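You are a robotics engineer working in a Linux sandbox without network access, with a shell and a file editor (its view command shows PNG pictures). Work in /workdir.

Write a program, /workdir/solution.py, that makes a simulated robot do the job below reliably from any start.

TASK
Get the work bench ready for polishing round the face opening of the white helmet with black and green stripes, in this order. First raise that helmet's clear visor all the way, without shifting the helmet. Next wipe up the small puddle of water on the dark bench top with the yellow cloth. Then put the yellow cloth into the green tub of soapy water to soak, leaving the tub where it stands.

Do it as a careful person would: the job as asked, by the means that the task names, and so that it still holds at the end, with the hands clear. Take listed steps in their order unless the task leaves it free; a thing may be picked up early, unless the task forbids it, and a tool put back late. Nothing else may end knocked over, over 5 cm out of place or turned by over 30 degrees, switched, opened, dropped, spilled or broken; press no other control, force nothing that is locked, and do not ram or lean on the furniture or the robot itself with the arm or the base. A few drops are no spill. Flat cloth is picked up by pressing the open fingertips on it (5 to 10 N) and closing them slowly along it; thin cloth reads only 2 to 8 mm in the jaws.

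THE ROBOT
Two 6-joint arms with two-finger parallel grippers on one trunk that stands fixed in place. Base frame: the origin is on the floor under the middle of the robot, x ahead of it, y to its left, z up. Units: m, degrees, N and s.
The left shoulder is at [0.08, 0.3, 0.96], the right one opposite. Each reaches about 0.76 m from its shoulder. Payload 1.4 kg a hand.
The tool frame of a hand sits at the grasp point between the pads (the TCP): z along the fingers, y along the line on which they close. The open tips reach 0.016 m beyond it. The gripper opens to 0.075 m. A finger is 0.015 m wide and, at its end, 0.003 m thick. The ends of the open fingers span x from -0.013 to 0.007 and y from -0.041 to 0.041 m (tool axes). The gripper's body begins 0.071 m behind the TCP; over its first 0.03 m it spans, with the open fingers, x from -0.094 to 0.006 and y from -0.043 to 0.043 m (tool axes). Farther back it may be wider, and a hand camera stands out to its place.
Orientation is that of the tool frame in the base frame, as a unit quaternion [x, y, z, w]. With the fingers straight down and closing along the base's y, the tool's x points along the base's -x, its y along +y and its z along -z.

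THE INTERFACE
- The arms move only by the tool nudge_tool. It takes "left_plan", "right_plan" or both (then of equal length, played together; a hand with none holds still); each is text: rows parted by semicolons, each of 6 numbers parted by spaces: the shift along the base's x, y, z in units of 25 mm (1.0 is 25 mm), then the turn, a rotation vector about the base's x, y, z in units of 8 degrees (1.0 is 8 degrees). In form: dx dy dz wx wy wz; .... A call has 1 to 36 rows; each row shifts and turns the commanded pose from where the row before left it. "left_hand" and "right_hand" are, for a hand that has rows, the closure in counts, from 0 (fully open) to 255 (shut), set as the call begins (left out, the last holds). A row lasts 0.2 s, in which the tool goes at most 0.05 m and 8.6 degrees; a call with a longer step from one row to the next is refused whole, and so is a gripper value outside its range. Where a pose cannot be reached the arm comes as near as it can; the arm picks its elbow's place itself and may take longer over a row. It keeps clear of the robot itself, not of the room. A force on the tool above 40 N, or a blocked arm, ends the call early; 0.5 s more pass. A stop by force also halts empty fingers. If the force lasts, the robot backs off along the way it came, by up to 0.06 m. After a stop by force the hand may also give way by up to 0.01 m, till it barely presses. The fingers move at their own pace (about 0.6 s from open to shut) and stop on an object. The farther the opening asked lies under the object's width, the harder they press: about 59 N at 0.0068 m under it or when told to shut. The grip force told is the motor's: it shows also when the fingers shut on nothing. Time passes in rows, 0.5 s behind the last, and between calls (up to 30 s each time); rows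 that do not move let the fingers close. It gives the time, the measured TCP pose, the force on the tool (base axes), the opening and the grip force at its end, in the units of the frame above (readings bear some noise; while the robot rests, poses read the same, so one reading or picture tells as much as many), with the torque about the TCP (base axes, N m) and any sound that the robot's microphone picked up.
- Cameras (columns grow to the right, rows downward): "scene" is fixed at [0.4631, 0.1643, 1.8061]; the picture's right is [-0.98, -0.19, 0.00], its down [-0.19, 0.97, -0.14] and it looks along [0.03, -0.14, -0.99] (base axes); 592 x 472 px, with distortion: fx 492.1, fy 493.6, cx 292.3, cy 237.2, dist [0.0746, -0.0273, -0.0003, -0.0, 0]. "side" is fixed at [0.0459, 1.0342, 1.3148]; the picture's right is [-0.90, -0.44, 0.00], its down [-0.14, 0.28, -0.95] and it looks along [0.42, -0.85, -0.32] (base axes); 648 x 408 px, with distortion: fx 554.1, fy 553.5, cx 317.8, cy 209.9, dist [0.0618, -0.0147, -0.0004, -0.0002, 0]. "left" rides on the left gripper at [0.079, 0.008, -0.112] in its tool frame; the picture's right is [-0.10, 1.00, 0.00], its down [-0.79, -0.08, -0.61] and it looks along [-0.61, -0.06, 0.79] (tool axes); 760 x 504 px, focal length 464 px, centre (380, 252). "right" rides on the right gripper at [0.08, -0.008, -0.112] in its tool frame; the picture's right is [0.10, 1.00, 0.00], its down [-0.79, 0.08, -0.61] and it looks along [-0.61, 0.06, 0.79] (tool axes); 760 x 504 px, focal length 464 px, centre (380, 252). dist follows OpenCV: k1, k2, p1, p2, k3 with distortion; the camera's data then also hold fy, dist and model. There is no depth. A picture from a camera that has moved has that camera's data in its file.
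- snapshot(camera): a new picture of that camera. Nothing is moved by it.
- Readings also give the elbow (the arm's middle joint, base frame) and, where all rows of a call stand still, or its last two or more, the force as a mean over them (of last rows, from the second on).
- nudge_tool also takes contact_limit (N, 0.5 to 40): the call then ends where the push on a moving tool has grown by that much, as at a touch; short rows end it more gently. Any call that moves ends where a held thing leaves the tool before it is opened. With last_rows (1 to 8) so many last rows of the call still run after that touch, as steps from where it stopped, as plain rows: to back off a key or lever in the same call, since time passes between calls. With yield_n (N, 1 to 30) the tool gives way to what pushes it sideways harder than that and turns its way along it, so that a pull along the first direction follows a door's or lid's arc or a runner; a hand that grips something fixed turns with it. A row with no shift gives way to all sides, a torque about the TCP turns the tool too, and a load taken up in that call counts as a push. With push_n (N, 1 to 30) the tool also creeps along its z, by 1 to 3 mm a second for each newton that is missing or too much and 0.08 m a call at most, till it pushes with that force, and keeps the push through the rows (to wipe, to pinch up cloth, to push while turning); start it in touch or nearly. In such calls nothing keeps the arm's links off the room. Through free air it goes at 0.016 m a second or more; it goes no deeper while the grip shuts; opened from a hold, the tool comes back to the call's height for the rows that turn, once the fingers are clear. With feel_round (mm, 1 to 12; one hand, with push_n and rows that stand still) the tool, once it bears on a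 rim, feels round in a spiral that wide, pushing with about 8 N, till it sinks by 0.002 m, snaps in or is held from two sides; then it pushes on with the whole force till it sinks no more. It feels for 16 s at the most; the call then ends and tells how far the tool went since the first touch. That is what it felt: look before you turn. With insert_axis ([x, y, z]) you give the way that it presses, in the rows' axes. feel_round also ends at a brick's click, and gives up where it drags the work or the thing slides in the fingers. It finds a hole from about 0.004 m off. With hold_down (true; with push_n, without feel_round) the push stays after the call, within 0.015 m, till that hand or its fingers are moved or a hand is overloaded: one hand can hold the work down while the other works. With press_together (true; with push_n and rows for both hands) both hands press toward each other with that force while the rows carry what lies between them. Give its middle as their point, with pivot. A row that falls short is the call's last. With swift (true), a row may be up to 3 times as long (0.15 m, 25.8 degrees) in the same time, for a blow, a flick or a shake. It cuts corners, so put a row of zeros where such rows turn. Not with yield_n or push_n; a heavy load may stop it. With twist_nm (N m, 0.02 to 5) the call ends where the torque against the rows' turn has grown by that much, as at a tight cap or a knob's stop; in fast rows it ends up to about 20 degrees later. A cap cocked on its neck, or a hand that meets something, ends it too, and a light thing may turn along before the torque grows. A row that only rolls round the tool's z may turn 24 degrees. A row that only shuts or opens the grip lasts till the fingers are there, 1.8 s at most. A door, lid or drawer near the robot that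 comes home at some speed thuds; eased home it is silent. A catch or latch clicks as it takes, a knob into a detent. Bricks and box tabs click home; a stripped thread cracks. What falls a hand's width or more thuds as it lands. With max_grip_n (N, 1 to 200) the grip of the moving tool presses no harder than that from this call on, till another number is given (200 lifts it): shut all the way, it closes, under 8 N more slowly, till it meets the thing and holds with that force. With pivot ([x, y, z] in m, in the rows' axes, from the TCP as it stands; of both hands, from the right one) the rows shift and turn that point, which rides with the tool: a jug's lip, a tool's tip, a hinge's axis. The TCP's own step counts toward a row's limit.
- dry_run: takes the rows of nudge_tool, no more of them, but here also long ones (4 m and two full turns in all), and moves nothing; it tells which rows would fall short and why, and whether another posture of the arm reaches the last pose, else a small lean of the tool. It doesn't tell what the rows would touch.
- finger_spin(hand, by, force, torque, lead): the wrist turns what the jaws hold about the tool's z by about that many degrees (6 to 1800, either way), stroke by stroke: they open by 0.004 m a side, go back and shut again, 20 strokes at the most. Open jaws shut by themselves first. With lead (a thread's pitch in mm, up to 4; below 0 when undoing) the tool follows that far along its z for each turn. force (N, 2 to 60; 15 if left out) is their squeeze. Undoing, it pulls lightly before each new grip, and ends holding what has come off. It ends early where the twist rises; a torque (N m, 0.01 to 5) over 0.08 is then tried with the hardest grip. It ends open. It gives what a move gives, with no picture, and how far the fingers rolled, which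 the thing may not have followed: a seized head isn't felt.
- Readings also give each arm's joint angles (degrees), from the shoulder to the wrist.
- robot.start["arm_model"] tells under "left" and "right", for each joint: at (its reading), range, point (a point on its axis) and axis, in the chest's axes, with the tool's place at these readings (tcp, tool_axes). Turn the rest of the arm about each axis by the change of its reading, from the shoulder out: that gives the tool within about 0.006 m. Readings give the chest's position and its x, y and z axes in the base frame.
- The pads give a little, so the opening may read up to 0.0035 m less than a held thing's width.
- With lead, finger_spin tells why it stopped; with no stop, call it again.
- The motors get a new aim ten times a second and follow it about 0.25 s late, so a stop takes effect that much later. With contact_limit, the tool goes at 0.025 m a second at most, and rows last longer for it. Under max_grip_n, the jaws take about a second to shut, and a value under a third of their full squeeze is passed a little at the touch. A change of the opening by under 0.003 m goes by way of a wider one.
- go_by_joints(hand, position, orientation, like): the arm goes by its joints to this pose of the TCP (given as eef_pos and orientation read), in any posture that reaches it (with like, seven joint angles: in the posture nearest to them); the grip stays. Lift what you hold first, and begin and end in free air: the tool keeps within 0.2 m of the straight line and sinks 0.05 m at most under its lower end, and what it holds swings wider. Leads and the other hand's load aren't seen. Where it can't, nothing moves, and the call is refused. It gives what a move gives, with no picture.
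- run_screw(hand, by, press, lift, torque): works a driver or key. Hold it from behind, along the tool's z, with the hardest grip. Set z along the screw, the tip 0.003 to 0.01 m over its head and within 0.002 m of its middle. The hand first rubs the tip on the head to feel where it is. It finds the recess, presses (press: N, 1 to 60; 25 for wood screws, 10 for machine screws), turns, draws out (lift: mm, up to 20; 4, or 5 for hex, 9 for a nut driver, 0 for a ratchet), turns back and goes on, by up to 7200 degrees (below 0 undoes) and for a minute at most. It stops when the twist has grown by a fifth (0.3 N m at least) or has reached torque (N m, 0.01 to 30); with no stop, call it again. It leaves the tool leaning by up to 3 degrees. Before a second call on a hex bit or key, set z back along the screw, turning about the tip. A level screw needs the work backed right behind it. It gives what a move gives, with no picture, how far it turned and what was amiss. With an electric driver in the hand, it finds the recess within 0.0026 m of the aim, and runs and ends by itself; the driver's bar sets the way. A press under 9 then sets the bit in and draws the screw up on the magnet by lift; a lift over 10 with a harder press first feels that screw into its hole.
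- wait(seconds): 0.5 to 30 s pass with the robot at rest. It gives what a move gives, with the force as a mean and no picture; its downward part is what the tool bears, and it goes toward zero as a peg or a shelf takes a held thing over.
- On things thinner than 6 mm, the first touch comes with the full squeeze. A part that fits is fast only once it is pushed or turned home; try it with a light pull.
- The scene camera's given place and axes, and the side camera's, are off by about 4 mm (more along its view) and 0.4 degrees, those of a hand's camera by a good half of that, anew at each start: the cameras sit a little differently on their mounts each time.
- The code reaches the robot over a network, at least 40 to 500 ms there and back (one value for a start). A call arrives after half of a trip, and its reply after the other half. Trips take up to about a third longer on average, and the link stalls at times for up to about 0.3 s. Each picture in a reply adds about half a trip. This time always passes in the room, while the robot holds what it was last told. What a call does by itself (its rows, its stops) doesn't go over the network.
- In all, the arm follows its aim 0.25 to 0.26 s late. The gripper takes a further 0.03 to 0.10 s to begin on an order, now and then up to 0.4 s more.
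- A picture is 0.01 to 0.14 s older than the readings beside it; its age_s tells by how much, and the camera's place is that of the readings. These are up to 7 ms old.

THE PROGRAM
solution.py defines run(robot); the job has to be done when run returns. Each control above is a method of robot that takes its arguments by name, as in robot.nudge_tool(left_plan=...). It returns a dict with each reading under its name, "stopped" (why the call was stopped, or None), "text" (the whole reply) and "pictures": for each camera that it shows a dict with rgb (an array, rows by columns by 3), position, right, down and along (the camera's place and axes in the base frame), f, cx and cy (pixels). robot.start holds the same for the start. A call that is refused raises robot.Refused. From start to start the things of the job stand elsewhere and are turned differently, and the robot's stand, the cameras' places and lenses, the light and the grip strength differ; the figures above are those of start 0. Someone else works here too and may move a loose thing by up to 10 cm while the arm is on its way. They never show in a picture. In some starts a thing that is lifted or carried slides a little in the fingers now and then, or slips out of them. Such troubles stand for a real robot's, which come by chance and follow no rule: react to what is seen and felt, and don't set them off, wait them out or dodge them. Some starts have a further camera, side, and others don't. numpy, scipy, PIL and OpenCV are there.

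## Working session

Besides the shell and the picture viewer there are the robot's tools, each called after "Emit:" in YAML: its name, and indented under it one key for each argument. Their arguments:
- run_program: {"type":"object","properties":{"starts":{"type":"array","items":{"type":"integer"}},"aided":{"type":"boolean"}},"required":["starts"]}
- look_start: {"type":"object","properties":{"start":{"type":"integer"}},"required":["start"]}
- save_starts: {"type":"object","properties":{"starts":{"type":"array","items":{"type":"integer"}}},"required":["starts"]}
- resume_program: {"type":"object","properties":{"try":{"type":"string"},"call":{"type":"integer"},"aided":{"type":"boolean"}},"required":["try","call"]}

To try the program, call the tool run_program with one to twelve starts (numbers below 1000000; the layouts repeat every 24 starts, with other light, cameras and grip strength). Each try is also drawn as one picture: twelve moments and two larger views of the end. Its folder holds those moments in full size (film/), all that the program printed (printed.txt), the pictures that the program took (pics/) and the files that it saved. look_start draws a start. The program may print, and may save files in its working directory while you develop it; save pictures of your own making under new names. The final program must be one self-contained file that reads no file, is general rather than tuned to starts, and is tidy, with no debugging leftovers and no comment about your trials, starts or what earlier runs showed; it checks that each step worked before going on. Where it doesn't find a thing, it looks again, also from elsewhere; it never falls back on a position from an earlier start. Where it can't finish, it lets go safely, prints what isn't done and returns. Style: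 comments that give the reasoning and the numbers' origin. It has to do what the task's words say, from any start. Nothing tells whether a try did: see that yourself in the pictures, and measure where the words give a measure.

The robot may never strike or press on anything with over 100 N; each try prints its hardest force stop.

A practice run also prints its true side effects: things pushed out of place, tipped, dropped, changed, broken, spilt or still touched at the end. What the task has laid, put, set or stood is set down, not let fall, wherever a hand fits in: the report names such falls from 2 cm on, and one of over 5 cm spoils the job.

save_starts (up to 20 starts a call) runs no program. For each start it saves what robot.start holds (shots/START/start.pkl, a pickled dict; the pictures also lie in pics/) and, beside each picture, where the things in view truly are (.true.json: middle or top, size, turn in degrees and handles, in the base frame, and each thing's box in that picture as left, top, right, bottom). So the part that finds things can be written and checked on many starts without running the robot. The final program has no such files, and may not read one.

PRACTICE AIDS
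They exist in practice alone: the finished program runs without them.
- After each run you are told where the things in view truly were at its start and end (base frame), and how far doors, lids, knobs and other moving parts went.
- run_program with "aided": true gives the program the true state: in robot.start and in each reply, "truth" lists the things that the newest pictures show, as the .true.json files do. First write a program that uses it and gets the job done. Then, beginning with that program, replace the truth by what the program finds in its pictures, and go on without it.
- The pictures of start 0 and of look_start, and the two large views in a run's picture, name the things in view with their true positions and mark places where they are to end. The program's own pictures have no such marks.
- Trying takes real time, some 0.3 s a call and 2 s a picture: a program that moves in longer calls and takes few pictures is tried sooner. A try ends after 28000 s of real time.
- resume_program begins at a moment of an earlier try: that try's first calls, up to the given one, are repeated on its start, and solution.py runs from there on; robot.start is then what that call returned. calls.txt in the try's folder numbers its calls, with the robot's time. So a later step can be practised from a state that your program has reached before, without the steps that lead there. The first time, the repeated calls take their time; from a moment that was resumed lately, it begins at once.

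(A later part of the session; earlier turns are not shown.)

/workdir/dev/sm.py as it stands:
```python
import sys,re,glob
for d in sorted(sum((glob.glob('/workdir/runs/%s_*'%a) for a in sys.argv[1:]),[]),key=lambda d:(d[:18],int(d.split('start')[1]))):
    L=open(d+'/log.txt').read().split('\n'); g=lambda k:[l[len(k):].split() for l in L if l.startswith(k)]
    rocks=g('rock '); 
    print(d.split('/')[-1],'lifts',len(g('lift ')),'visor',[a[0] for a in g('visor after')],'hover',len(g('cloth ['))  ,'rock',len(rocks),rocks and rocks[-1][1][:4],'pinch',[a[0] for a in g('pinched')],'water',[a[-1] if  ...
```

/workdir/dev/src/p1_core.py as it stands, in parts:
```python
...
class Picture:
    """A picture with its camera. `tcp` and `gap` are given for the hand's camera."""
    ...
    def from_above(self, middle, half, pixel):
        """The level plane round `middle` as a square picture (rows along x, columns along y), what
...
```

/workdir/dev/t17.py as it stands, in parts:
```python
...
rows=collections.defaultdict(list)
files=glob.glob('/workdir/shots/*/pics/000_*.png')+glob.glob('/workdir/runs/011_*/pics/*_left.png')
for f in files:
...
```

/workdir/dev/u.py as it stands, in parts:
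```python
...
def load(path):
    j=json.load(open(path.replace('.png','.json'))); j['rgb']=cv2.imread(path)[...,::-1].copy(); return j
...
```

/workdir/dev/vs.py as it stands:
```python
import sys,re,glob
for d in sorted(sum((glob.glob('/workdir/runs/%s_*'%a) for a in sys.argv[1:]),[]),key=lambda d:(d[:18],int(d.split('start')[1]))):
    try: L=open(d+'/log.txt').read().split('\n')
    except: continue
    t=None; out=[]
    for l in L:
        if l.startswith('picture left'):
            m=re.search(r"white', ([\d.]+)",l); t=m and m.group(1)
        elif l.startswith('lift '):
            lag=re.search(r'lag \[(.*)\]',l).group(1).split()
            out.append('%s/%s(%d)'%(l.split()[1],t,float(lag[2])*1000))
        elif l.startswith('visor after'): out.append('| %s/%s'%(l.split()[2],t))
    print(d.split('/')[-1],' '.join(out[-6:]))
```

Emit:
run_program:
  starts: [24,25,26,27,29,30,31,32,34,36,37,42]
  aided: true

```text
start 24: the program ran to its end; ended at 158 s after 89 calls; force stops 0; side effects: none; picture: runs/016_start24/film.png
truly, at the start (base frame, m): white helmet visor middle [0.794, 0.165, 0.887], turned to 19.8 degrees (shut 0.0, open 75.0); yellow polishing cloth middle [0.513, 0.293, 0.753]; green tub middle [0.475, -0.095, 0.814], turned -67.0 degrees; grey helmet visor middle [0.638, 0.543, 0.86], turned to -0.0 degrees (shut 0.0, open 75.0); orange applicator sponge middle [0.662, 0.108, 0.762]; paper cup middle [0.747, 0.349, 0.781], turned -68.0 degrees; grey buffing cloth middle [0.717, -0.154, 0.759]; black and yellow helmet middle [0.478, -0.409, 0.483], turned 180.0 degrees; matt black helmet middle [0.67, -0.627, 0.764], turned 0.0 degrees; grey helmet middle [0.638, 0.629, 0.879], turned 0.0 degrees; black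 and yellow helmet visor middle [0.478, -0.315, 0.453], turned to -0.0 degrees (shut 0.0, open 75.0)
truly, at the end (base frame, m): white helmet visor middle [0.849, 0.162, 0.971], turned to 74.9 degrees (shut 0.0, open 75.0); yellow polishing cloth middle [0.472, -0.113, 0.782]; green tub middle [0.475, -0.095, 0.814], turned -67.0 degrees; grey helmet visor middle [0.638, 0.543, 0.86], turned to -0.0 degrees (shut 0.0, open 75.0); grey helmet middle [0.638, 0.629, 0.879], turned 0.0 degrees
truly, parts that move: white helmet visor turns from 0 (shut) to 75 (open) degrees: 19.8 at the start, 19.8 to 74.9 on the way, 74.9 at the end; grey helmet visor turns from 0 (shut) to 75 (open) degrees: -0 at the start, -0 to -0 on the way, -0 at the end; black and yellow helmet visor turns from 0 (shut) to 75 (open) degrees: -0 at the start, -0 to -0 on the way, -0 at the end; white helmet left vent slider slides from 0 (shut) to 9 (open) mm: 0 at the start, 0 to 0 on the way, -0 at the end
All done.

start 25: the program ran to its end; ended at 144 s after 85 calls; force stops 0; side effects: none; picture: runs/016_start25/film.png
truly, at the start (base frame, m): white helmet visor middle [0.48, 0.642, 0.887], turned to 19.8 degrees (shut 0.0, open 75.0); yellow polishing cloth middle [0.191, 0.535, 0.753]; green tub middle [0.305, 0.107, 0.814], turned 94.0 degrees; paper cup middle [0.317, 0.74, 0.781], turned -23.0 degrees; grey helmet visor middle [0.103, 0.8, 0.86], turned to -0.0 degrees (shut 0.0, open 75.0); tissue scrap middle [0.305, 0.789, 0.754]; orange applicator sponge middle [0.427, 0.509, 0.762]; grey helmet middle [0.042, 0.86, 0.879], turned 45.0 degrees; grey work mat middle [0.508, 0.731, 0.751]; red helmet chin strap middle [0.211, 0.962, 0.761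]; white helmet middle [0.56, 0.716, 0.881], turned -47.0 degrees; white helmet right vent slider middle [0.554, 0.792, 0.996], slid to -0.0 (shut 0.0, open 0.009); red helmet visor middle [0.268, 1.044, 0.935], turned to 39.6 degrees (shut 0.0, open 75.0)
truly, at the end (base frame, m): white helmet visor middle [0.521, 0.68, 0.971], turned to 75.0 degrees (shut 0.0, open 75.0); yellow polishing cloth middle [0.298, 0.11, 0.774]; green tub middle [0.305, 0.107, 0.814], turned 94.0 degrees; orange applicator sponge middle [0.427, 0.509, 0.762]; paper cup middle [0.317, 0.74, 0.781], turned -23.0 degrees; grey buffing cloth middle [0.651, 0.363, 0.759]; yellow glue pack middle [0.724, 0.451, 0.881], turned -43.0 degrees; white helmet middle [0.56, 0.716, 0.881], turned -48.0 degrees; white helmet left vent slider middle [0.635, 0.703, 0.996], slid to -0.0 (shut 0.0, open 0.009); cork sanding block middle [0.685, 0.501, 0.772], turned -42.0 degrees
truly, parts that move: white helmet visor turns from 0 (shut) to 75 (open) degrees: 19.8 at the start, 19.8 to 75 on the way, 75 at the end; grey helmet visor turns from 0 (shut) to 75 (open) degrees: -0 at the start, -0 to -0 on the way, -0 at the end; white helmet right vent slider slides from 0 (shut) to 9 (open) mm: -0 at the start, -0 to -0 on the way, -0 at the end; red helmet visor turns from 0 (shut) to 75 (open) degrees: 39.6 at the start, 39.6 to 39.6 on the way, 39.6 at the end; white helmet left vent slider slides from 0 (shut) to 9 (open) mm: -0 at the start, -0 to -0 on the way, -0 at the end; spray button slides from 0 (shut) to 5 (open) mm: -0 at the start, -0 to -0 on the way, -0 at the end
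All done.

start 26: the program ran to its end; ended at 138 s after 89 calls; force stops 0; side effects: none; picture: runs/016_start26/film.png
truly, at the start (base frame, m): white helmet visor middle [0.794, 0.115, 0.887], turned to 19.8 degrees (shut 0.0, open 75.0); yellow polishing cloth middle [0.513, 0.243, 0.753]; green tub middle [0.391, -0.137, 0.814], turned 153.0 degrees; grey helmet visor middle [0.638, 0.493, 0.86], turned to -0.0 degrees (shut 0.0, open 75.0); grey buffing cloth middle [0.717, -0.204, 0.759]; chin strap ring middle [0.701, 0.445, 0.755], turned -90.0 degrees; paper cup middle [0.747, 0.299, 0.781], turned -68.0 degrees; orange applicator sponge middle [0.662, 0.058, 0.762]; grey helmet middle [0.638, 0.579, 0.879], turned 0.0 degrees; black and yellow helmet middle [0.478, -0.459, 0.483], turned 180.0 degrees; yellow glue pack middle [0.831, -0.192, 0.881], turned -88.0 degrees; black and yellow helmet visor middle [0.478, -0.365, 0.453], turned to -0.0 degrees (shut 0.0, open 75.0)
truly, at the end (base frame, m): white helmet visor middle [0.849, 0.112, 0.971], turned to 74.9 degrees (shut 0.0, open 75.0); yellow polishing cloth middle [0.391, -0.142, 0.78]; green tub middle [0.391, -0.137, 0.814], turned 153.0 degrees; grey helmet visor middle [0.638, 0.493, 0.86], turned to -0.0 degrees (shut 0.0, open 75.0); grey helmet middle [0.638, 0.579, 0.879], turned 0.0 degrees
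truly, parts that move: white helmet visor turns from 0 (shut) to 75 (open) degrees: 19.8 at the start, 19.8 to 74.9 on the way, 74.9 at the end; grey helmet visor turns from 0 (shut) to 75 (open) degrees: -0 at the start, -0 to -0 on the way, -0 at the end; black and yellow helmet visor turns from 0 (shut) to 75 (open) degrees: -0 at the start, -0 to -0 on the way, -0 at the end; white helmet right vent slider slides from 0 (shut) to 9 (open) mm: -0 at the start, -0 to -0 on the way, -0 at the end; white helmet left vent slider slides from 0 (shut) to 9 (open) mm: -0 at the start, -0 to -0 on the way, -0 at the end; spray button slides from 0 (shut) to 5 (open) mm: -0 at the start, -0 to -0 on the way, -0 at the end
All done.

start 27: the program ran to its end; ended at 163 s after 93 calls; force stops 0; side effects: none; picture: runs/016_start27/film.png
truly, at the start (base frame, m): white helmet visor middle [0.794, 0.115, 0.887], turned to 19.8 degrees (shut 0.0, open 75.0); yellow polishing cloth middle [0.513, 0.243, 0.753]; green tub middle [0.439, -0.077, 0.814], turned -173.0 degrees; grey helmet visor middle [0.638, 0.493, 0.86], turned to -0.0 degrees (shut 0.0, open 75.0); grey buffing cloth middle [0.717, -0.204, 0.759]; chin strap ring middle [0.701, 0.445, 0.755], turned -90.0 degrees; paper cup middle [0.747, 0.299, 0.781], turned -68.0 degrees; orange applicator sponge middle [0.662, 0.058, 0.762]; grey helmet middle [0.638, 0.579, 0.879], turned 0.0 degrees; black and yellow helmet middle [0.478, -0.459, 0.483], turned 180.0 degrees; yellow glue pack middle [0.831, -0.192, 0.881], turned -88.0 degrees; black and yellow helmet visor middle [0.478, -0.365, 0.453], turned to -0.0 degrees (shut 0.0, open 75.0)
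truly, at the end (base frame, m): white helmet visor middle [0.849, 0.112, 0.971], turned to 75.0 degrees (shut 0.0, open 75.0); yellow polishing cloth middle [0.43, -0.069, 0.776]; green tub middle [0.439, -0.077, 0.814], turned -173.0 degrees; grey helmet visor middle [0.638, 0.493, 0.86], turned to -0.0 degrees (shut 0.0, open 75.0); grey helmet middle [0.638, 0.579, 0.879], turned 0.0 degrees
truly, parts that move: white helmet visor turns from 0 (shut) to 75 (open) degrees: 19.8 at the start, 19.8 to 75 on the way, 75 at the end; grey helmet visor turns from 0 (shut) to 75 (open) degrees: -0 at the start, -0 to -0 on the way, -0 at the end; black and yellow helmet visor turns from 0 (shut) to 75 (open) degrees: -0 at the start, -0 to -0 on the way, -0 at the end; white helmet left vent slider slides from 0 (shut) to 9 (open) mm: -0 at the start, -0 to -0 on the way, -0 at the end; spray button slides from 0 (shut) to 5 (open) mm: -0 at the start, -0 to -0 on the way, -0 at the end
All done.

start 29: the program ran to its end; ended at 150 s after 99 calls; force stops 0; side effects: none; picture: runs/016_start29/film.png
truly, at the start (base frame, m): white helmet visor middle [0.794, 0.115, 0.887], turned to 19.8 degrees (shut 0.0, open 75.0); yellow polishing cloth middle [0.513, 0.243, 0.753]; green tub middle [0.326, -0.114, 0.814], turned -134.0 degrees; grey helmet visor middle [0.638, 0.493, 0.86], turned to -0.0 degrees (shut 0.0, open 75.0); grey buffing cloth middle [0.717, -0.204, 0.759]; chin strap ring middle [0.701, 0.445, 0.755], turned -90.0 degrees; paper cup middle [0.747, 0.299, 0.781], turned -68.0 degrees; orange applicator sponge middle [0.662, 0.058, 0.762]; grey helmet middle [0.638, 0.579, 0.879], turned 0.0 degrees; grey helmet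 right vent slider middle [0.584, 0.681, 0.957], slid to -0.0 (shut 0.0, open 0.009); black and yellow helmet middle [0.478, -0.459, 0.483], turned 180.0 degrees; yellow glue pack middle [0.831, -0.192, 0.881], turned -88.0 degrees; black and yellow helmet visor middle [0.478, -0.365, 0.453], turned to -0.0 degrees (shut 0.0, open 75.0)
truly, at the end (base frame, m): white helmet visor middle [0.849, 0.112, 0.971], turned to 75.0 degrees (shut 0.0, open 75.0); yellow polishing cloth middle [0.333, -0.126, 0.772]; green tub middle [0.326, -0.114, 0.814], turned -134.0 degrees; grey helmet visor middle [0.638, 0.493, 0.86], turned to -0.0 degrees (shut 0.0, open 75.0); grey helmet right vent slider middle [0.584, 0.681, 0.957], slid to -0.0 (shut 0.0, open 0.009); grey helmet middle [0.638, 0.579, 0.879], turned 0.0 degrees
truly, parts that move: white helmet visor turns from 0 (shut) to 75 (open) degrees: 19.8 at the start, 19.8 to 75 on the way, 75 at the end; grey helmet visor turns from 0 (shut) to 75 (open) degrees: -0 at the start, -0 to -0 on the way, -0 at the end; grey helmet right vent slider slides from 0 (shut) to 9 (open) mm: -0 at the start, -0 to -0 on the way, -0 at the end; black and yellow helmet visor turns from 0 (shut) to 75 (open) degrees: -0 at the start, -0 to -0 on the way, -0 at the end; white helmet left vent slider slides from 0 (shut) to 9 (open) mm: -0 at the start, -0 to -0 on the way, -0 at the end; spray button slides from 0 (shut) to 5 (open) mm: -0 at the start, -0 to -0 on the way, -0 at the end
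All done.

start 30: the program ran to its end; ended at 135 s after 82 calls; force stops 0; side effects: none; picture: runs/016_start30/film.png
truly, at the start (base frame, m): white helmet visor middle [0.48, 0.642, 0.887], turned to 19.8 degrees (shut 0.0, open 75.0); yellow polishing cloth middle [0.191, 0.535, 0.753]; green tub middle [0.388, 0.083, 0.814], turned -154.0 degrees; grey helmet visor middle [0.103, 0.8, 0.86], turned to -0.0 degrees (shut 0.0, open 75.0); paper cup middle [0.317, 0.74, 0.781], turned -23.0 degrees; chin strap ring middle [0.181, 0.811, 0.755], turned -45.0 degrees; tissue scrap middle [0.305, 0.789, 0.754]; grey helmet middle [0.042, 0.86, 0.879], turned 45.0 degrees; orange applicator sponge middle [0.427, 0.509, 0.762]; red helmet chin strap middle [0.211, 0.962, 0.761]; grey work mat middle [0.508, 0.731, 0.751]; white helmet middle [0.56, 0.716, 0.881], turned -47.0 degrees; red helmet visor middle [0.268, 1.044, 0.935], turned to 39.6 degrees (shut 0.0, open 75.0); white helmet right vent slider middle [0.554, 0.792, 0.996], slid to -0.0 (shut 0.0, open 0.009)
truly, at the end (base frame, m): white helmet visor middle [0.521, 0.679, 0.971], turned to 75.0 degrees (shut 0.0, open 75.0); yellow polishing cloth middle [0.375, 0.088, 0.775]; green tub middle [0.388, 0.083, 0.814], turned -154.0 degrees; orange applicator sponge middle [0.427, 0.509, 0.762]; paper cup middle [0.317, 0.74, 0.781], turned -23.0 degrees; white helmet middle [0.56, 0.715, 0.881], turned -48.0 degrees; yellow glue pack middle [0.724, 0.451, 0.881], turned -43.0 degrees; grey buffing cloth middle [0.651, 0.363, 0.759]; white helmet left vent slider middle [0.635, 0.703, 0.996], slid to -0.0 (shut 0.0, open 0.009); white helmet right vent slider middle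 [0.554, 0.791, 0.996], slid to -0.0 (shut 0.0, open 0.009)
truly, parts that move: white helmet visor turns from 0 (shut) to 75 (open) degrees: 19.8 at the start, 19.8 to 75 on the way, 75 at the end; grey helmet visor turns from 0 (shut) to 75 (open) degrees: -0 at the start, -0 to -0 on the way, -0 at the end; red helmet visor turns from 0 (shut) to 75 (open) degrees: 39.6 at the start, 39.6 to 39.6 on the way, 39.6 at the end; white helmet right vent slider slides from 0 (shut) to 9 (open) mm: -0 at the start, -0 to -0 on the way, -0 at the end; white helmet left vent slider slides from 0 (shut) to 9 (open) mm: -0 at the start, -0 to -0 on the way, -0 at the end; spray button slides from 0 (shut) to 5 (open) mm: -0 at the start, -0 to -0 on the way, -0 at the end; black and yellow helmet visor turns from 0 (shut) to 75 (open) degrees: -0 at the start, -0 to -0 on the way, -0 at the end
All done.

start 31: the program ran to its end; ended at 126 s after 90 calls; force stops 0; side effects: none; picture: runs/016_start31/film.png
truly, at the start (base frame, m): white helmet visor middle [0.744, 0.115, 0.887], turned to 19.8 degrees (shut 0.0, open 75.0); yellow polishing cloth middle [0.463, 0.243, 0.753]; green tub middle [0.363, -0.162, 0.814], turned 28.0 degrees; grey helmet visor middle [0.588, 0.493, 0.86], turned to -0.0 degrees (shut 0.0, open 75.0); paper cup middle [0.697, 0.299, 0.781], turned -68.0 degrees; chin strap ring middle [0.651, 0.445, 0.755], turned -90.0 degrees; orange applicator sponge middle [0.612, 0.058, 0.762]; grey helmet middle [0.588, 0.579, 0.879], turned 0.0 degrees; grey buffing cloth middle [0.667, -0.204, 0.759]
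truly, at the end (base frame, m): white helmet visor middle [0.799, 0.112, 0.971], turned to 75.0 degrees (shut 0.0, open 75.0); yellow polishing cloth middle [0.374, -0.175, 0.769]; green tub middle [0.363, -0.162, 0.814], turned 28.0 degrees; grey helmet visor middle [0.588, 0.493, 0.86], turned to -0.0 degrees (shut 0.0, open 75.0); grey helmet middle [0.588, 0.579, 0.879], turned 0.0 degrees; chin strap ring middle [0.651, 0.445, 0.755], turned -90.0 degrees
truly, parts that move: white helmet visor turns from 0 (shut) to 75 (open) degrees: 19.8 at the start, 19.8 to 75 on the way, 75 at the end; grey helmet visor turns from 0 (shut) to 75 (open) degrees: -0 at the start, -0 to -0 on the way, -0 at the end; white helmet right vent slider slides from 0 (shut) to 9 (open) mm: -0 at the start, -0 to -0 on the way, -0 at the end; white helmet left vent slider slides from 0 (shut) to 9 (open) mm: -0 at the start, -0 to -0 on the way, -0 at the end; spray button slides from 0 (shut) to 5 (open) mm: -0 at the start, -0 to -0 on the way, -0 at the end; black and yellow helmet visor turns from 0 (shut) to 75 (open) degrees: -0 at the start, -0 to -0 on the way, -0 at the end
All done.

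start 32: the program ran to its end; ended at 141 s after 91 calls; force stops 0; side effects: none; picture: runs/016_start32/film.png
truly, at the start (base frame, m): white helmet visor middle [0.744, 0.065, 0.887], turned to 19.8 degrees (shut 0.0, open 75.0); yellow polishing cloth middle [0.463, 0.193, 0.753]; green tub middle [0.388, -0.17, 0.814], turned -175.0 degrees; grey helmet visor middle [0.588, 0.443, 0.86], turned to -0.0 degrees (shut 0.0, open 75.0); chin strap ring middle [0.651, 0.395, 0.755], turned -90.0 degrees; grey helmet middle [0.588, 0.529, 0.879], turned 0.0 degrees; paper cup middle [0.697, 0.249, 0.781], turned -68.0 degrees; tissue scrap middle [0.724, 0.292, 0.754]; grey helmet right vent slider middle [0.534, 0.631, 0.957], slid to -0.0 (shut 0.0, open 0.009); grey buffing cloth middle [0.667, -0.254, 0.759]; orange applicator sponge middle [0.612, 0.008, 0.762]; red helmet chin strap middle [0.779, 0.481, 0.761]
truly, at the end (base frame, m): white helmet visor middle [0.798, 0.062, 0.97], turned to 74.4 degrees (shut 0.0, open 75.0); yellow polishing cloth middle [0.399, -0.187, 0.777]; green tub middle [0.388, -0.17, 0.814], turned -175.0 degrees; grey helmet right vent slider middle [0.534, 0.631, 0.957], slid to -0.0 (shut 0.0, open 0.009); grey helmet visor middle [0.588, 0.443, 0.86], turned to -0.0 degrees (shut 0.0, open 75.0); grey helmet middle [0.588, 0.529, 0.879], turned 0.0 degrees; chin strap ring middle [0.651, 0.395, 0.755], turned -90.0 degrees
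truly, parts that move: white helmet visor turns from 0 (shut) to 75 (open) degrees: 19.8 at the start, 19.8 to 74.4 on the way, 74.4 at the end; grey helmet visor turns from 0 (shut) to 75 (open) degrees: -0 at the start, -0 to -0 on the way, -0 at the end; grey helmet right vent slider slides from 0 (shut) to 9 (open) mm: -0 at the start, -0 to -0 on the way, -0 at the end; white helmet left vent slider slides from 0 (shut) to 9 (open) mm: -0 at the start, -0 to -0 on the way, -0 at the end; spray button slides from 0 (shut) to 5 (open) mm: -0 at the start, -0 to -0 on the way, -0 at the end
All done.

start 34: the program ran to its end; ended at 182 s after 104 calls; force stops 0; side effects: none; picture: runs/016_start34/film.png
truly, at the start (base frame, m): white helmet visor middle [0.744, 0.115, 0.887], turned to 19.8 degrees (shut 0.0, open 75.0); yellow polishing cloth middle [0.463, 0.243, 0.753]; green tub middle [0.422, -0.054, 0.814], turned -73.0 degrees; grey helmet visor middle [0.588, 0.493, 0.86], turned to -0.0 degrees (shut 0.0, open 75.0); grey buffing cloth middle [0.667, -0.204, 0.759]; paper cup middle [0.697, 0.299, 0.781], turned -68.0 degrees; chin strap ring middle [0.651, 0.445, 0.755], turned -90.0 degrees; orange applicator sponge middle [0.612, 0.058, 0.762]; grey helmet middle [0.588, 0.579, 0.879], turned 0.0 degrees; yellow glue pack middle [0.781, -0.192, 0.881], turned -88.0 degrees; grey helmet right vent slider middle [0.534, 0.681, 0.957], slid to -0.0 (shut 0.0, open 0.009); yellow oil bottle cap middle [0.809, -0.244, 0.883], turned -90.0 degrees; yellow oil bottle middle [0.809, -0.243, 0.821], turned -90.0 degrees; black and yellow helmet middle [0.428, -0.459, 0.483], turned 180.0 degrees; cotton swab middle [0.793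, -0.142, 0.789], turned -92.0 degrees; black and yellow helmet visor middle [0.428, -0.365, 0.453], turned to -0.0 degrees (shut 0.0, open 75.0)
truly, at the end (base frame, m): white helmet visor middle [0.799, 0.112, 0.971], turned to 75.0 degrees (shut 0.0, open 75.0); yellow polishing cloth middle [0.434, -0.051, 0.775]; green tub middle [0.422, -0.054, 0.814], turned -73.0 degrees; grey helmet visor middle [0.588, 0.493, 0.86], turned to -0.0 degrees (shut 0.0, open 75.0); grey helmet middle [0.588, 0.579, 0.879], turned 0.0 degrees; grey helmet right vent slider middle [0.534, 0.681, 0.957], slid to -0.0 (shut 0.0, open 0.009); chin strap ring middle [0.651, 0.445, 0.755], turned -90.0 degrees; grey helmet left vent slider middle [0.642, 0.681, 0.957], slid to -0.0 (shut 0.0, open 0.009)
truly, parts that move: white helmet visor turns from 0 (shut) to 75 (open) degrees: 19.8 at the start, 19.8 to 75 on the way, 75 at the end; grey helmet visor turns from 0 (shut) to 75 (open) degrees: -0 at the start, -0 to -0 on the way, -0 at the end; grey helmet right vent slider slides from 0 (shut) to 9 (open) mm: -0 at the start, -0 to -0 on the way, -0 at the end; black and yellow helmet visor turns from 0 (shut) to 75 (open) degrees: -0 at the start, -0 to -0 on the way, -0 at the end; white helmet right vent slider slides from 0 (shut) to 9 (open) mm: -0 at the start, -0 to -0 on the way, -0 at the end; white helmet left vent slider slides from 0 (shut) to 9 (open) mm: -0 at the start, -0 to -0 on the way, -0 at the end; spray button slides from 0 (shut) to 5 (open) mm: -0 at the start, -0 to -0 on the way, -0 at the end; grey helmet left vent slider slides from 0 (shut) to 9 (open) mm: -0 at the start, -0 to -0 on the way, -0 at the end
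All done.

start 36: the program ran to its end; ended at 150 s after 101 calls; force stops 0; side effects: none; picture: runs/016_start36/film.png
truly, at the start (base frame, m): white helmet visor middle [0.794, 0.065, 0.887], turned to 19.8 degrees (shut 0.0, open 75.0); yellow polishing cloth middle [0.513, 0.193, 0.753]; green tub middle [0.468, -0.183, 0.814], turned -146.0 degrees; grey helmet visor middle [0.638, 0.443, 0.86], turned to -0.0 degrees (shut 0.0, open 75.0); grey helmet middle [0.638, 0.529, 0.879], turned 0.0 degrees; grey buffing cloth middle [0.717, -0.254, 0.759]; chin strap ring middle [0.701, 0.395, 0.755], turned -90.0 degrees; paper cup middle [0.747, 0.249, 0.781], turned -68.0 degrees; tissue scrap middle [0.774, 0.292, 0.754]; orange applicator sponge middle [0.662, 0.008, 0.762]; yellow glue pack middle [0.831, -0.242, 0.881], turned -88.0 degrees
truly, at the end (base frame, m): white helmet visor middle [0.849, 0.062, 0.971], turned to 75.0 degrees (shut 0.0, open 75.0); yellow polishing cloth middle [0.485, -0.188, 0.775]; green tub middle [0.468, -0.183, 0.814], turned -146.0 degrees; grey helmet visor middle [0.638, 0.443, 0.86], turned to -0.0 degrees (shut 0.0, open 75.0); grey helmet middle [0.638, 0.529, 0.879], turned 0.0 degrees
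truly, parts that move: white helmet visor turns from 0 (shut) to 75 (open) degrees: 19.8 at the start, 19.8 to 75 on the way, 75 at the end; grey helmet visor turns from 0 (shut) to 75 (open) degrees: -0 at the start, -0 to -0 on the way, -0 at the end; white helmet right vent slider slides from 0 (shut) to 9 (open) mm: -0 at the start, -0 to -0 on the way, -0 at the end; white helmet left vent slider slides from 0 (shut) to 9 (open) mm: -0 at the start, -0 to -0 on the way, -0 at the end; spray button slides from 0 (shut) to 5 (open) mm: -0 at the start, -0 to -0 on the way, -0 at the end; black and yellow helmet visor turns from 0 (shut) to 75 (open) degrees: -0 at the start, -0 to -0 on the way, -0 at the end
All done.

start 37: the program ran to its end; ended at 137 s after 82 calls; force stops 0; side effects: none; picture: runs/016_start37/film.png
truly, at the start (base frame, m): white helmet visor middle [0.551, 0.642, 0.887], turned to 19.8 degrees (shut 0.0, open 75.0); yellow polishing cloth middle [0.262, 0.535, 0.753]; green tub middle [0.443, 0.054, 0.814], turned 125.0 degrees; grey helmet visor middle [0.173, 0.8, 0.86], turned to -0.0 degrees (shut 0.0, open 75.0); chin strap ring middle [0.252, 0.811, 0.755], turned -45.0 degrees; paper cup middle [0.388, 0.74, 0.781], turned -23.0 degrees; grey helmet middle [0.113, 0.86, 0.879], turned 45.0 degrees; orange applicator sponge middle [0.498, 0.509, 0.762]; red helmet chin strap middle [0.282, 0.962, 0.761]; grey work mat middle [0.578, 0.731, 0.751]
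truly, at the end (base frame, m): white helmet visor middle [0.592, 0.68, 0.971], turned to 75.0 degrees (shut 0.0, open 75.0); yellow polishing cloth middle [0.447, 0.064, 0.775]; green tub middle [0.443, 0.054, 0.814], turned 125.0 degrees; orange applicator sponge middle [0.498, 0.509, 0.762]; paper cup middle [0.388, 0.74, 0.781], turned -23.0 degrees; grey helmet visor middle [0.173, 0.8, 0.86], turned to -0.0 degrees (shut 0.0, open 75.0)
truly, parts that move: white helmet visor turns from 0 (shut) to 75 (open) degrees: 19.8 at the start, 19.8 to 75 on the way, 75 at the end; grey helmet visor turns from 0 (shut) to 75 (open) degrees: -0 at the start, -0 to -0 on the way, -0 at the end; white helmet left vent slider slides from 0 (shut) to 9 (open) mm: -0 at the start, -0 to -0 on the way, -0 at the end; spray button slides from 0 (shut) to 5 (open) mm: -0 at the start, -0 to -0 on the way, -0 at the end; white helmet right vent slider slides from 0 (shut) to 9 (open) mm: 0 at the start, 0 to 0 on the way, 0 at the end; black and yellow helmet visor turns from 0 (shut) to 75 (open) degrees: -0 at the start, -0 to -0 on the way, -0 at the end
All done.

start 42: the program ran to its end; ended at 128 s after 81 calls; force stops 0; side effects: none; picture: runs/016_start42/film.png
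truly, at the start (base frame, m): white helmet visor middle [0.515, 0.678, 0.887], turned to 19.8 degrees (shut 0.0, open 75.0); yellow polishing cloth middle [0.227, 0.57, 0.753]; green tub middle [0.448, 0.25, 0.814], turned 82.0 degrees; grey helmet visor middle [0.138, 0.835, 0.86], turned to -0.0 degrees (shut 0.0, open 75.0); paper cup middle [0.353, 0.775, 0.781], turned -23.0 degrees; tissue scrap middle [0.341, 0.824, 0.754]; orange applicator sponge middle [0.462, 0.544, 0.762]; grey helmet middle [0.077, 0.896, 0.879], turned 45.0 degrees; grey work mat middle [0.543, 0.766, 0.751]; red helmet chin strap middle [0.247, 0.997, 0.761]; white helmet middle [0.596, 0.751, 0.881], turned -47.0 degrees
truly, at the end (base frame, m): white helmet visor middle [0.556, 0.715, 0.971], turned to 75.0 degrees (shut 0.0, open 75.0); yellow polishing cloth middle [0.457, 0.25, 0.774]; green tub middle [0.448, 0.25, 0.814], turned 82.0 degrees; orange applicator sponge middle [0.462, 0.544, 0.762]; paper cup middle [0.353, 0.775, 0.781], turned -23.0 degrees
truly, parts that move: white helmet visor turns from 0 (shut) to 75 (open) degrees: 19.8 at the start, 19.8 to 75 on the way, 75 at the end; grey helmet visor turns from 0 (shut) to 75 (open) degrees: -0 at the start, -0 to -0 on the way, -0 at the end; white helmet right vent slider slides from 0 (shut) to 9 (open) mm: -0 at the start, -0 to -0 on the way, -0 at the end; spray button slides from 0 (shut) to 5 (open) mm: -0 at the start, -0 to -0 on the way, -0 at the end; white helmet left vent slider slides from 0 (shut) to 9 (open) mm: -0 at the start, -0 to -0 on the way, 0 at the end
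All done.
```

```bash
cd /workdir/dev; python sm.py 016; python vs.py 016; for d in /workdir/runs/016_*; do echo -n "$d: "; ls $d/pics | grep -c side; done
```

```text
016_start24 lifts 15 visor ['76.3'] hover 1 rock 3 0.80 pinch ['0.0032'] water ['0.0257', '-'] tub ['0.75', '0.44', '0.38', '0.75', '0.81'] stray [['0', '275']]
016_start25 lifts 16 visor ['75.7'] hover 1 rock 3 -3.6 pinch ['0.0036'] water ['0.0255', '-'] tub ['0.93', '0.74', '0.62', '0.93', '0.86'] stray []
016_start26 lifts 16 visor ['76.2'] hover 1 rock 3 1.47 pinch ['0.004'] water ['0.0247', '-'] tub ['0.85', '0.68', '0.59', '0.88', '0.84'] stray []
016_start27 lifts 13 visor ['76.2'] hover 1 rock 3 1.66 pinch ['0.003'] water ['0.025', '0.0084', '-'] tub ['0.83', '0.74', '0.66', '0.84', '0.48'] stray []
016_start29 lifts 17 visor ['76.1'] hover 1 rock 2 -0.6 pinch ['0.0033'] water ['0.0258', '0.0045', '-'] tub ['0.76', '0.64', '0.52', '0.81', '0.94'] stray []
016_start30 lifts 13 visor ['76.1'] hover 1 rock 6 5.44 pinch ['0.0033'] water ['0.0219', '-'] tub ['0.78', '0.60', '0.58', '0.80', '0.86'] stray []
016_start31 lifts 16 visor ['76.3'] hover 1 rock 3 0.51 pinch ['0.0035'] water ['0.025', '-'] tub ['0.84', '0.59', '0.29', '0.83', '0.81'] stray []
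016_start32 lifts 17 visor ['76.0'] hover 1 rock 4 1.86 pinch ['0.0034'] water ['0.0244', '-'] tub ['0.82', '0.65', '0.68', '0.82', '0.93'] stray []
016_start34 lifts 15 visor ['76.3'] hover 1 rock 2 -2.7 pinch ['0.0033'] water ['0.0259', '0.013', '0.003', '-'] tub ['0.86', '0.74', '0.71', '0.88', '0.45'] stray []
016_start36 lifts 16 visor ['76.2'] hover 1 rock 3 0.89 pinch ['0.0032'] water ['0.0247', '0.0047', '-'] tub ['0.89', '0.71', '0.56', '0.90', '0.99'] stray []
016_start37 lifts 15 visor ['75.8'] hover 1 rock 3 -3.8 pinch ['0.0036'] water ['0.025', '-'] tub ['0.87', '0.71', '0.67', '0.84', '0.99'] stray []
016_start42 lifts 14 visor ['75.9'] hover 1 rock 3 -3.8 pinch ['0.0031'] water ['0.0042', '-'] tub ['0.88', '0.74', '0.66', '0.88', '0.91'] stray []
016_start24 67.7/67.4(16) 70.9/70.4(16) 72.9/72.5(16) 74.4/73.7(16) 75.7/74.9(15) | 76.3/74.9
016_start25 69.7/69.4(20) 72.9/72.6(17) 74.1/73.8(16) 75.2/74.8(15) 75.5/75.0(17) | 75.7/75.0
016_start26 68.8/68.5(15) 71.6/71.3(15) 73.1/72.6(16) 74.5/73.9(15) 75.6/74.8(15) | 76.2/74.9
016_start27 48.0/48.2(36) 54.0/54.1(40) 63.9/63.6(30) 75.1/74.4(5) 75.7/75.0(6) | 76.2/75.0
016_start29 70.2/70.0(13) 72.0/71.6(15) 74.0/73.6(13) 75.2/74.7(13) 75.5/75.0(14) | 76.1/75.0
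016_start30 68.8/68.4(15) 71.7/71.2(15) 72.8/72.7(15) 74.6/74.1(14) 75.5/75.0(13) | 76.1/75.0
016_start31 72.3/72.0(14) 72.6/72.3(17) 73.5/73.2(17) 74.5/74.1(17) 75.6/75.0(18) | 76.3/75.0
016_start32 73.8/73.3(13) 74.1/73.5(15) 74.3/73.7(18) 74.4/73.8(22) 74.5/73.9(25) | 76.0/74.4
016_start34 56.8/56.8(33) 65.2/64.9(29) 73.9/73.5(13) 74.5/74.0(13) 75.7/75.0(12) | 76.3/75.0
016_start36 70.0/69.8(12) 71.9/71.5(13) 73.5/73.1(13) 74.4/73.9(13) 75.6/75.0(13) | 76.2/75.0
016_start37 68.9/68.6(23) 73.1/72.7(18) 74.1/73.8(17) 75.0/74.6(17) 75.4/75.0(18) | 75.8/75.0
016_start42 63.5/63.3(24) 68.5/68.2(25) 70.9/70.6(26) 74.1/73.8(21) 75.5/75.0(19) | 75.9/75.0
/workdir/runs/016_start24: 4
/workdir/runs/016_start25: 4
/workdir/runs/016_start26: 4
/workdir/runs/016_start27: 4
/workdir/runs/016_start29: 4
/workdir/runs/016_start30: 4
/workdir/runs/016_start31: 4
/workdir/runs/016_start32: 4
/workdir/runs/016_start34: 4
/workdir/runs/016_start36: 4
/workdir/runs/016_start37: 4
/workdir/runs/016_start42: 4
```

```bash
cd /workdir/runs/016_start42; grep -E "water|survey" log.txt | cut -c1-200; ls pics | tr '\n' ' '; cat calls.txt | head -20
```

```text
  water? 1.8714 [0.2638 0.4076 0.75  ] 0.0267 0.1452 0.1785 0.0676
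  water? 1.186 [ 0.355  -0.1349  0.75  ] 0.0146 0.151 0.2156 0.1173
  water? 0.8621 [0.3842 0.6437 0.75  ] 0.0277 0.1421 0.5128 0.1549
  water? 0.7307 [0.402  0.4733 0.75  ] 0.0174 0.0657 0.0747 0.0798
  water? 1.6838 [0.6529 0.2052 0.75  ] 0.0109 0.1553 0.338 0.0822
  water? 1.665 [0.2671 0.4064 0.75  ] 0.0279 0.1403 0.1778 0.0743
  water? 0.745 [ 0.3583 -0.1452  0.75  ] 0.0202 0.1012 0.1564 0.1258
  water? 0.9206 [0.3864 0.642  0.75  ] 0.0286 0.1471 0.5142 0.1498
  water? 4.9119 [0.2545 0.3973 0.75  ] 0.0019 0.5059 0.566 0.093
  water? 3.7169 [0.2621 0.4126 0.75  ] 0.0042 0.3844 0.4831 0.0934
  water? 1.2127 [0.2668 0.3927 0.75  ] 0.0027 0.1015 0.1783 0.0737
  water? 1.3372 [0.2801 0.3936 0.75  ] 0.0028 0.0902 0.1556 0.0574
  water? 0.8053 [0.2826 0.4052 0.75  ] 0.0211 0.1291 0.1779 0.1503
  water? 0.8083 [0.2922 0.4066 0.75  ] 0.0176 0.0661 0.1525 0.0718
water [0.2638 0.4076 0.75  ] [0.2621 0.4126 0.75  ] 0.0042
survey [  0.5962   0.7447   0.8808 222.8789   0.       0.       0.    ] [0.45   0.2475 0.878 ] [0.2259 0.5677 0.758 ] [0.263  0.4101 0.75  ] 0.0267
  water? 3.9383 [0.2501 0.415  0.75  ] 0.0023 0.4138 0.6868 0.0951
  water? 5.4594 [0.2498 0.4012 0.75  ] 0.008 0.7144 0.7661 0.1209
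  water? 5.0019 [0.2533 0.4056 0.75  ] 0.0079 0.5077 0.7135 0.0915
  water? 7.2488 [0.251  0.4037 0.75  ] 0.0087 0.7242 0.7675 0.0899
  water? 7.0946 [0.2511 0.4038 0.75  ] 0.0087 0.7142 0.7652 0.0907
water [0.263  0.4101 0.75  ]
000_left.json 000_left.png 000_right.json 000_right.png 000_scene.json 000_scene.png 000_side.json 000_side.png 005_scene.json 005_scene.png 006_scene.json 006_scene.png 007_scene.json 007_scene.png 008_scene.json 008_scene.png 011_left.json 011_left.png 014_left.json 014_left.png 016_left.json 016_left.png 020_left.json 020_left.png 022_left.json 022_left.png 024_left.json 024_left.png 027_left.json 027_left.png 029_left.json 029_left.png 031_left.json 031_left.png 034_left.json 034_left.png 036_left.json 036_left.png 038_left.json 038_left.png 041_left.json 041_left.png 043_left.json 043_left.png 045_left.json 045_left.png 047_left.json 047_left.png 050_left.json 050_left.png 053_left.json 053_left.png 056_left.json 056_left.png 058_left.json 058_left.png 083_left.json 083_left.png 086_left.json 086_left.png 090_left.json 090_left.png 091_scene.json 091_scene.png 096_left.json 096_left.png 098_scene.json 098_scene.png 099_side.json 099_side.png 1 1.3 s nudge_tool
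2 4.0 s nudge_tool
3 7.2 s nudge_tool
4 7.3 s snapshot
5 8.3 s snapshot
6 10.0 s snapshot
7 10.2 s snapshot
8 15.3 s nudge_tool
9 15.4 s snapshot
10 20.7 s nudge_tool
11 20.8 s snapshot
12 24.0 s nudge_tool
13 24.1 s snapshot
14 26.7 s nudge_tool
15 27.9 s nudge_tool
16 28.0 s snapshot
17 29.2 s nudge_tool
18 29.3 s snapshot
19 30.5 s nudge_tool
20 30.7 s snapshot
```

Emit:
save_starts:
  starts: [1001,5003,77777,123457,400010,654321,900001,999983,314159,271828]

```text
shots/1001: start.pkl, pics/000_scene.true.json, pics/000_right.true.json, pics/000_left.true.json, pics/000_side.true.json
shots/5003: start.pkl, pics/000_scene.true.json, pics/000_right.true.json, pics/000_left.true.json, pics/000_side.true.json
shots/77777: start.pkl, pics/000_scene.true.json, pics/000_right.true.json, pics/000_left.true.json, pics/000_side.true.json
shots/123457: start.pkl, pics/000_scene.true.json, pics/000_right.true.json, pics/000_left.true.json, pics/000_side.true.json
shots/400010: start.pkl, pics/000_scene.true.json, pics/000_right.true.json, pics/000_left.true.json, pics/000_side.true.json
shots/654321: start.pkl, pics/000_scene.true.json, pics/000_right.true.json, pics/000_left.true.json, pics/000_side.true.json
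shots/900001: start.pkl, pics/000_scene.true.json, pics/000_right.true.json, pics/000_left.true.json, pics/000_side.true.json
start 999983: the simulator could not run this start; take another
start 314159: the simulator could not run this start; take another
start 271828: the simulator could not run this start; take another
```

```bash
cd /workdir/dev; cat mont.py; python mont.py /workdir/dev/z.png 2 760 /workdir/runs/016_start42/pics/011_left.png /workdir/runs/016_start42/pics/083_left.png
```

```text
import sys,cv2,numpy as np
# mont.py out cols width files...
out,cols,w=sys.argv[1],int(sys.argv[2]),int(sys.argv[3]); ims=[]
for f in sys.argv[4:]:
    im=cv2.imread(f); h=int(w*504/760); k=min(w/im.shape[1],h/im.shape[0]); im=cv2.resize(im,None,fx=k,fy=k,interpolation=cv2.INTER_AREA if k<1 else cv2.INTER_CUBIC)
    c=np.zeros((h,w,3),np.uint8); c[:im.shape[0],:im.shape[1]]=im[:h,:w]
    p=f.split('/'); cv2.putText(c,(p[1] if len(p)>2 else '')+' '+p[-1][:-4],(4,16),0,0.5,(0,0,255),1); ims.append(c)
while len(ims)%cols: ims.append(ims[0]*0)
cv2.imwrite(out,np.vstack([np.hstack(ims[i:i+cols]) for i in range(0,len(ims),cols)]))
```

View /workdir/dev/z.png

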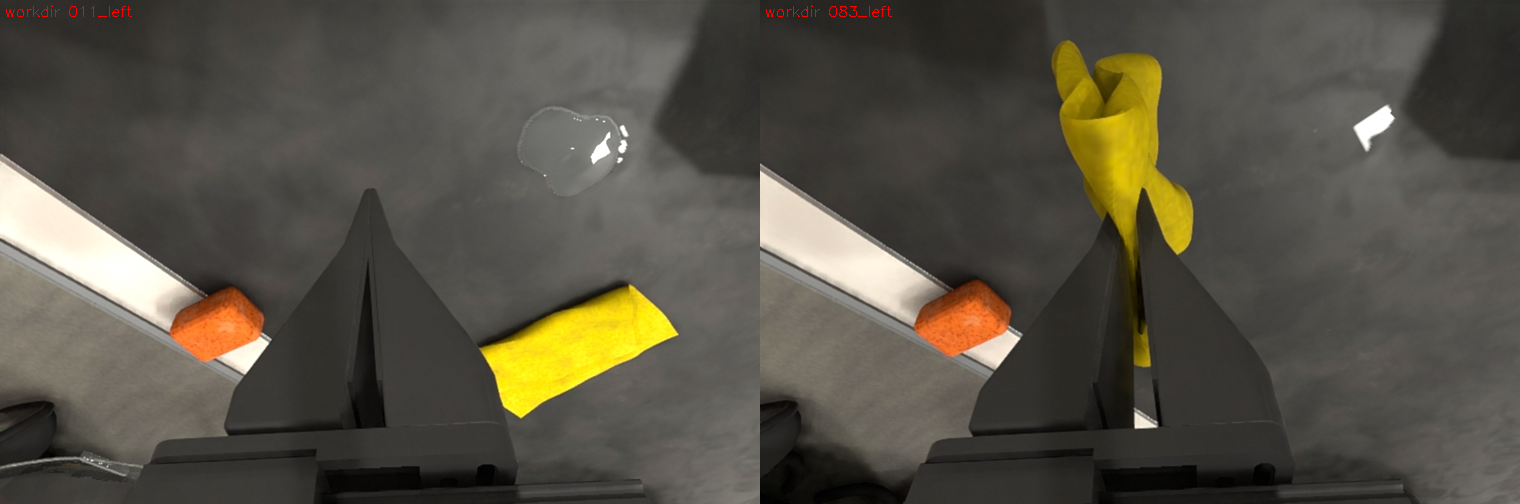

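```bash
cd /workdir/dev; python - <<'EOF'
import cv2,numpy as np
a=cv2.imread('/workdir/runs/016_start42/pics/011_left.png')[60:240,480:700]; b=cv2.imread('/workdir/runs/016_start42/pics/083_left.png')[60:240,480:700]
f=lambda x: cv2.resize(np.clip((x.astype(float)-55)*3.5,0,255).astype(np.uint8),None,fx=3.3,fy=3.3,interpolation=cv2.INTER_CUBIC)
cv2.imwrite('z.png',np.hstack([f(a),f(b)]))
EOF
```

```text
(no output)
```

View /workdir/dev/z.png

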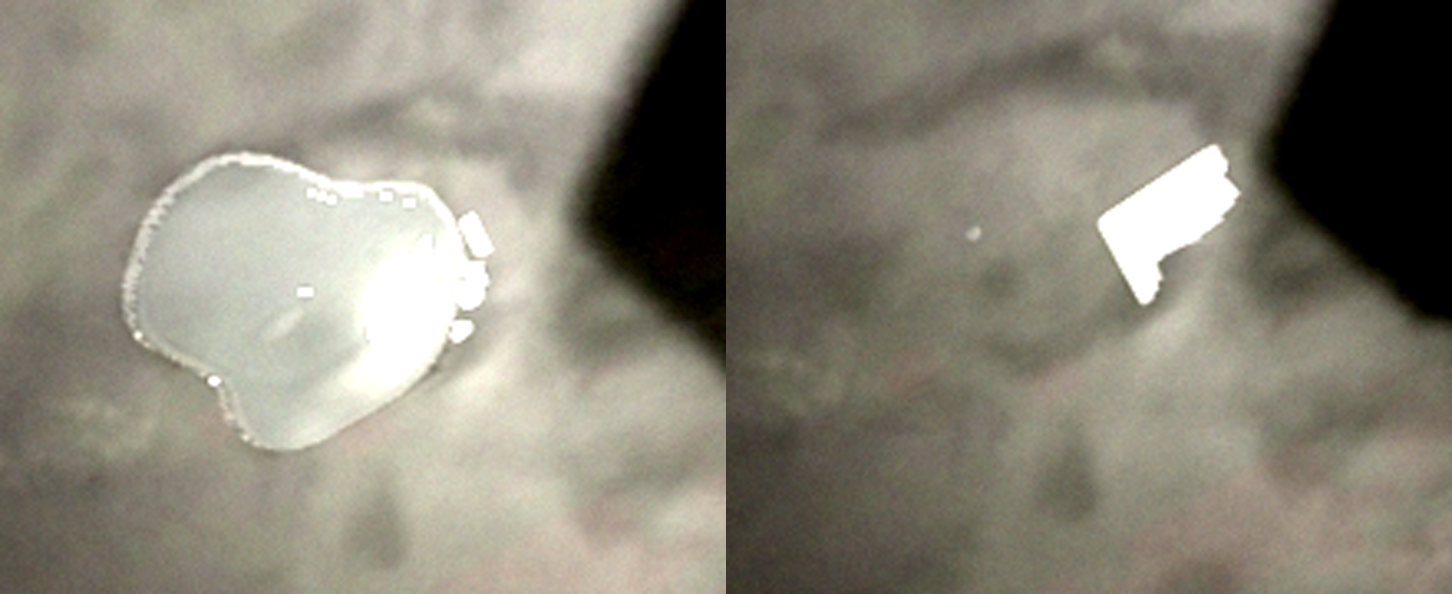

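```bash
cd /workdir/dev; cat lib.py; cat > insp.py <<'EOF'
# rectified crops of every water look of the given runs
import sys,glob,json,re,cv2,numpy as np
from lib import *
from PIL import Image
rows=[]
for d in sorted(sum((glob.glob('/workdir/runs/%s_*'%a) for a in sys.argv[1:]),[]),key=lambda d:(d[:18],int(d.split('start')[1]))):
    L=open(d+'/log.txt').read().split('\n'); files=sorted(glob.glob(d+'/pics/*_left.png'))[1:]; k=-1; tiles=[]
    for l in L:
        if l.startswith('picture left'): k+=1
        if l.startswith('water ['):
            place=np.array(re.findall(r'\[(.*?)\]',l)[0].split(),float)
            data=json.load(open(files[k][:-4]+'.json')); data['rgb']=np.array(Image.open(files[k]).convert('RGB'))
            p=Picture(data); v,_,_=p.from_above(place,0.065,0.00055); g=np.log(v.mean(2).clip(0)+8); g=g-cv2.GaussianBlur(np.minimum(g,np.median(g)+0.5),(0,0),45)
            t=cv2.cvtColor(np.clip(128+g*330,0,255).astype(np.uint8),cv2.COLOR_GRAY2BGR); cv2.putText(t,d.split('/')[-1][4:]+' '+files[k][-12:-9]+' '+(l.split()[-1] if l.count('[')>1 else '-'),(2,12),0,0.42,(0,0,255),1); tiles.append(t)
    rows+=tiles
n=7
while len(rows)%n: rows.append(rows[0]*0)
cv2.imwrite('z.png',np.vstack([np.hstack(rows[i:i+n]) for i in range(0,len(rows),n)]))
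EOF
python insp.py 016
```

```text
from u import *
import glob as _g,time
exec(''.join(open(p).read() for p in sorted(_g.glob('/workdir/dev/src/p[0-9]_*.py'))).replace('@PAINT@',open('/workdir/dev/src/paint.txt').read()))
TR=[]
def trace(*a,**k): TR.append(a)
def st(s): return pickle.load(open(f'/workdir/shots/{s}/start.pkl','rb'))
```

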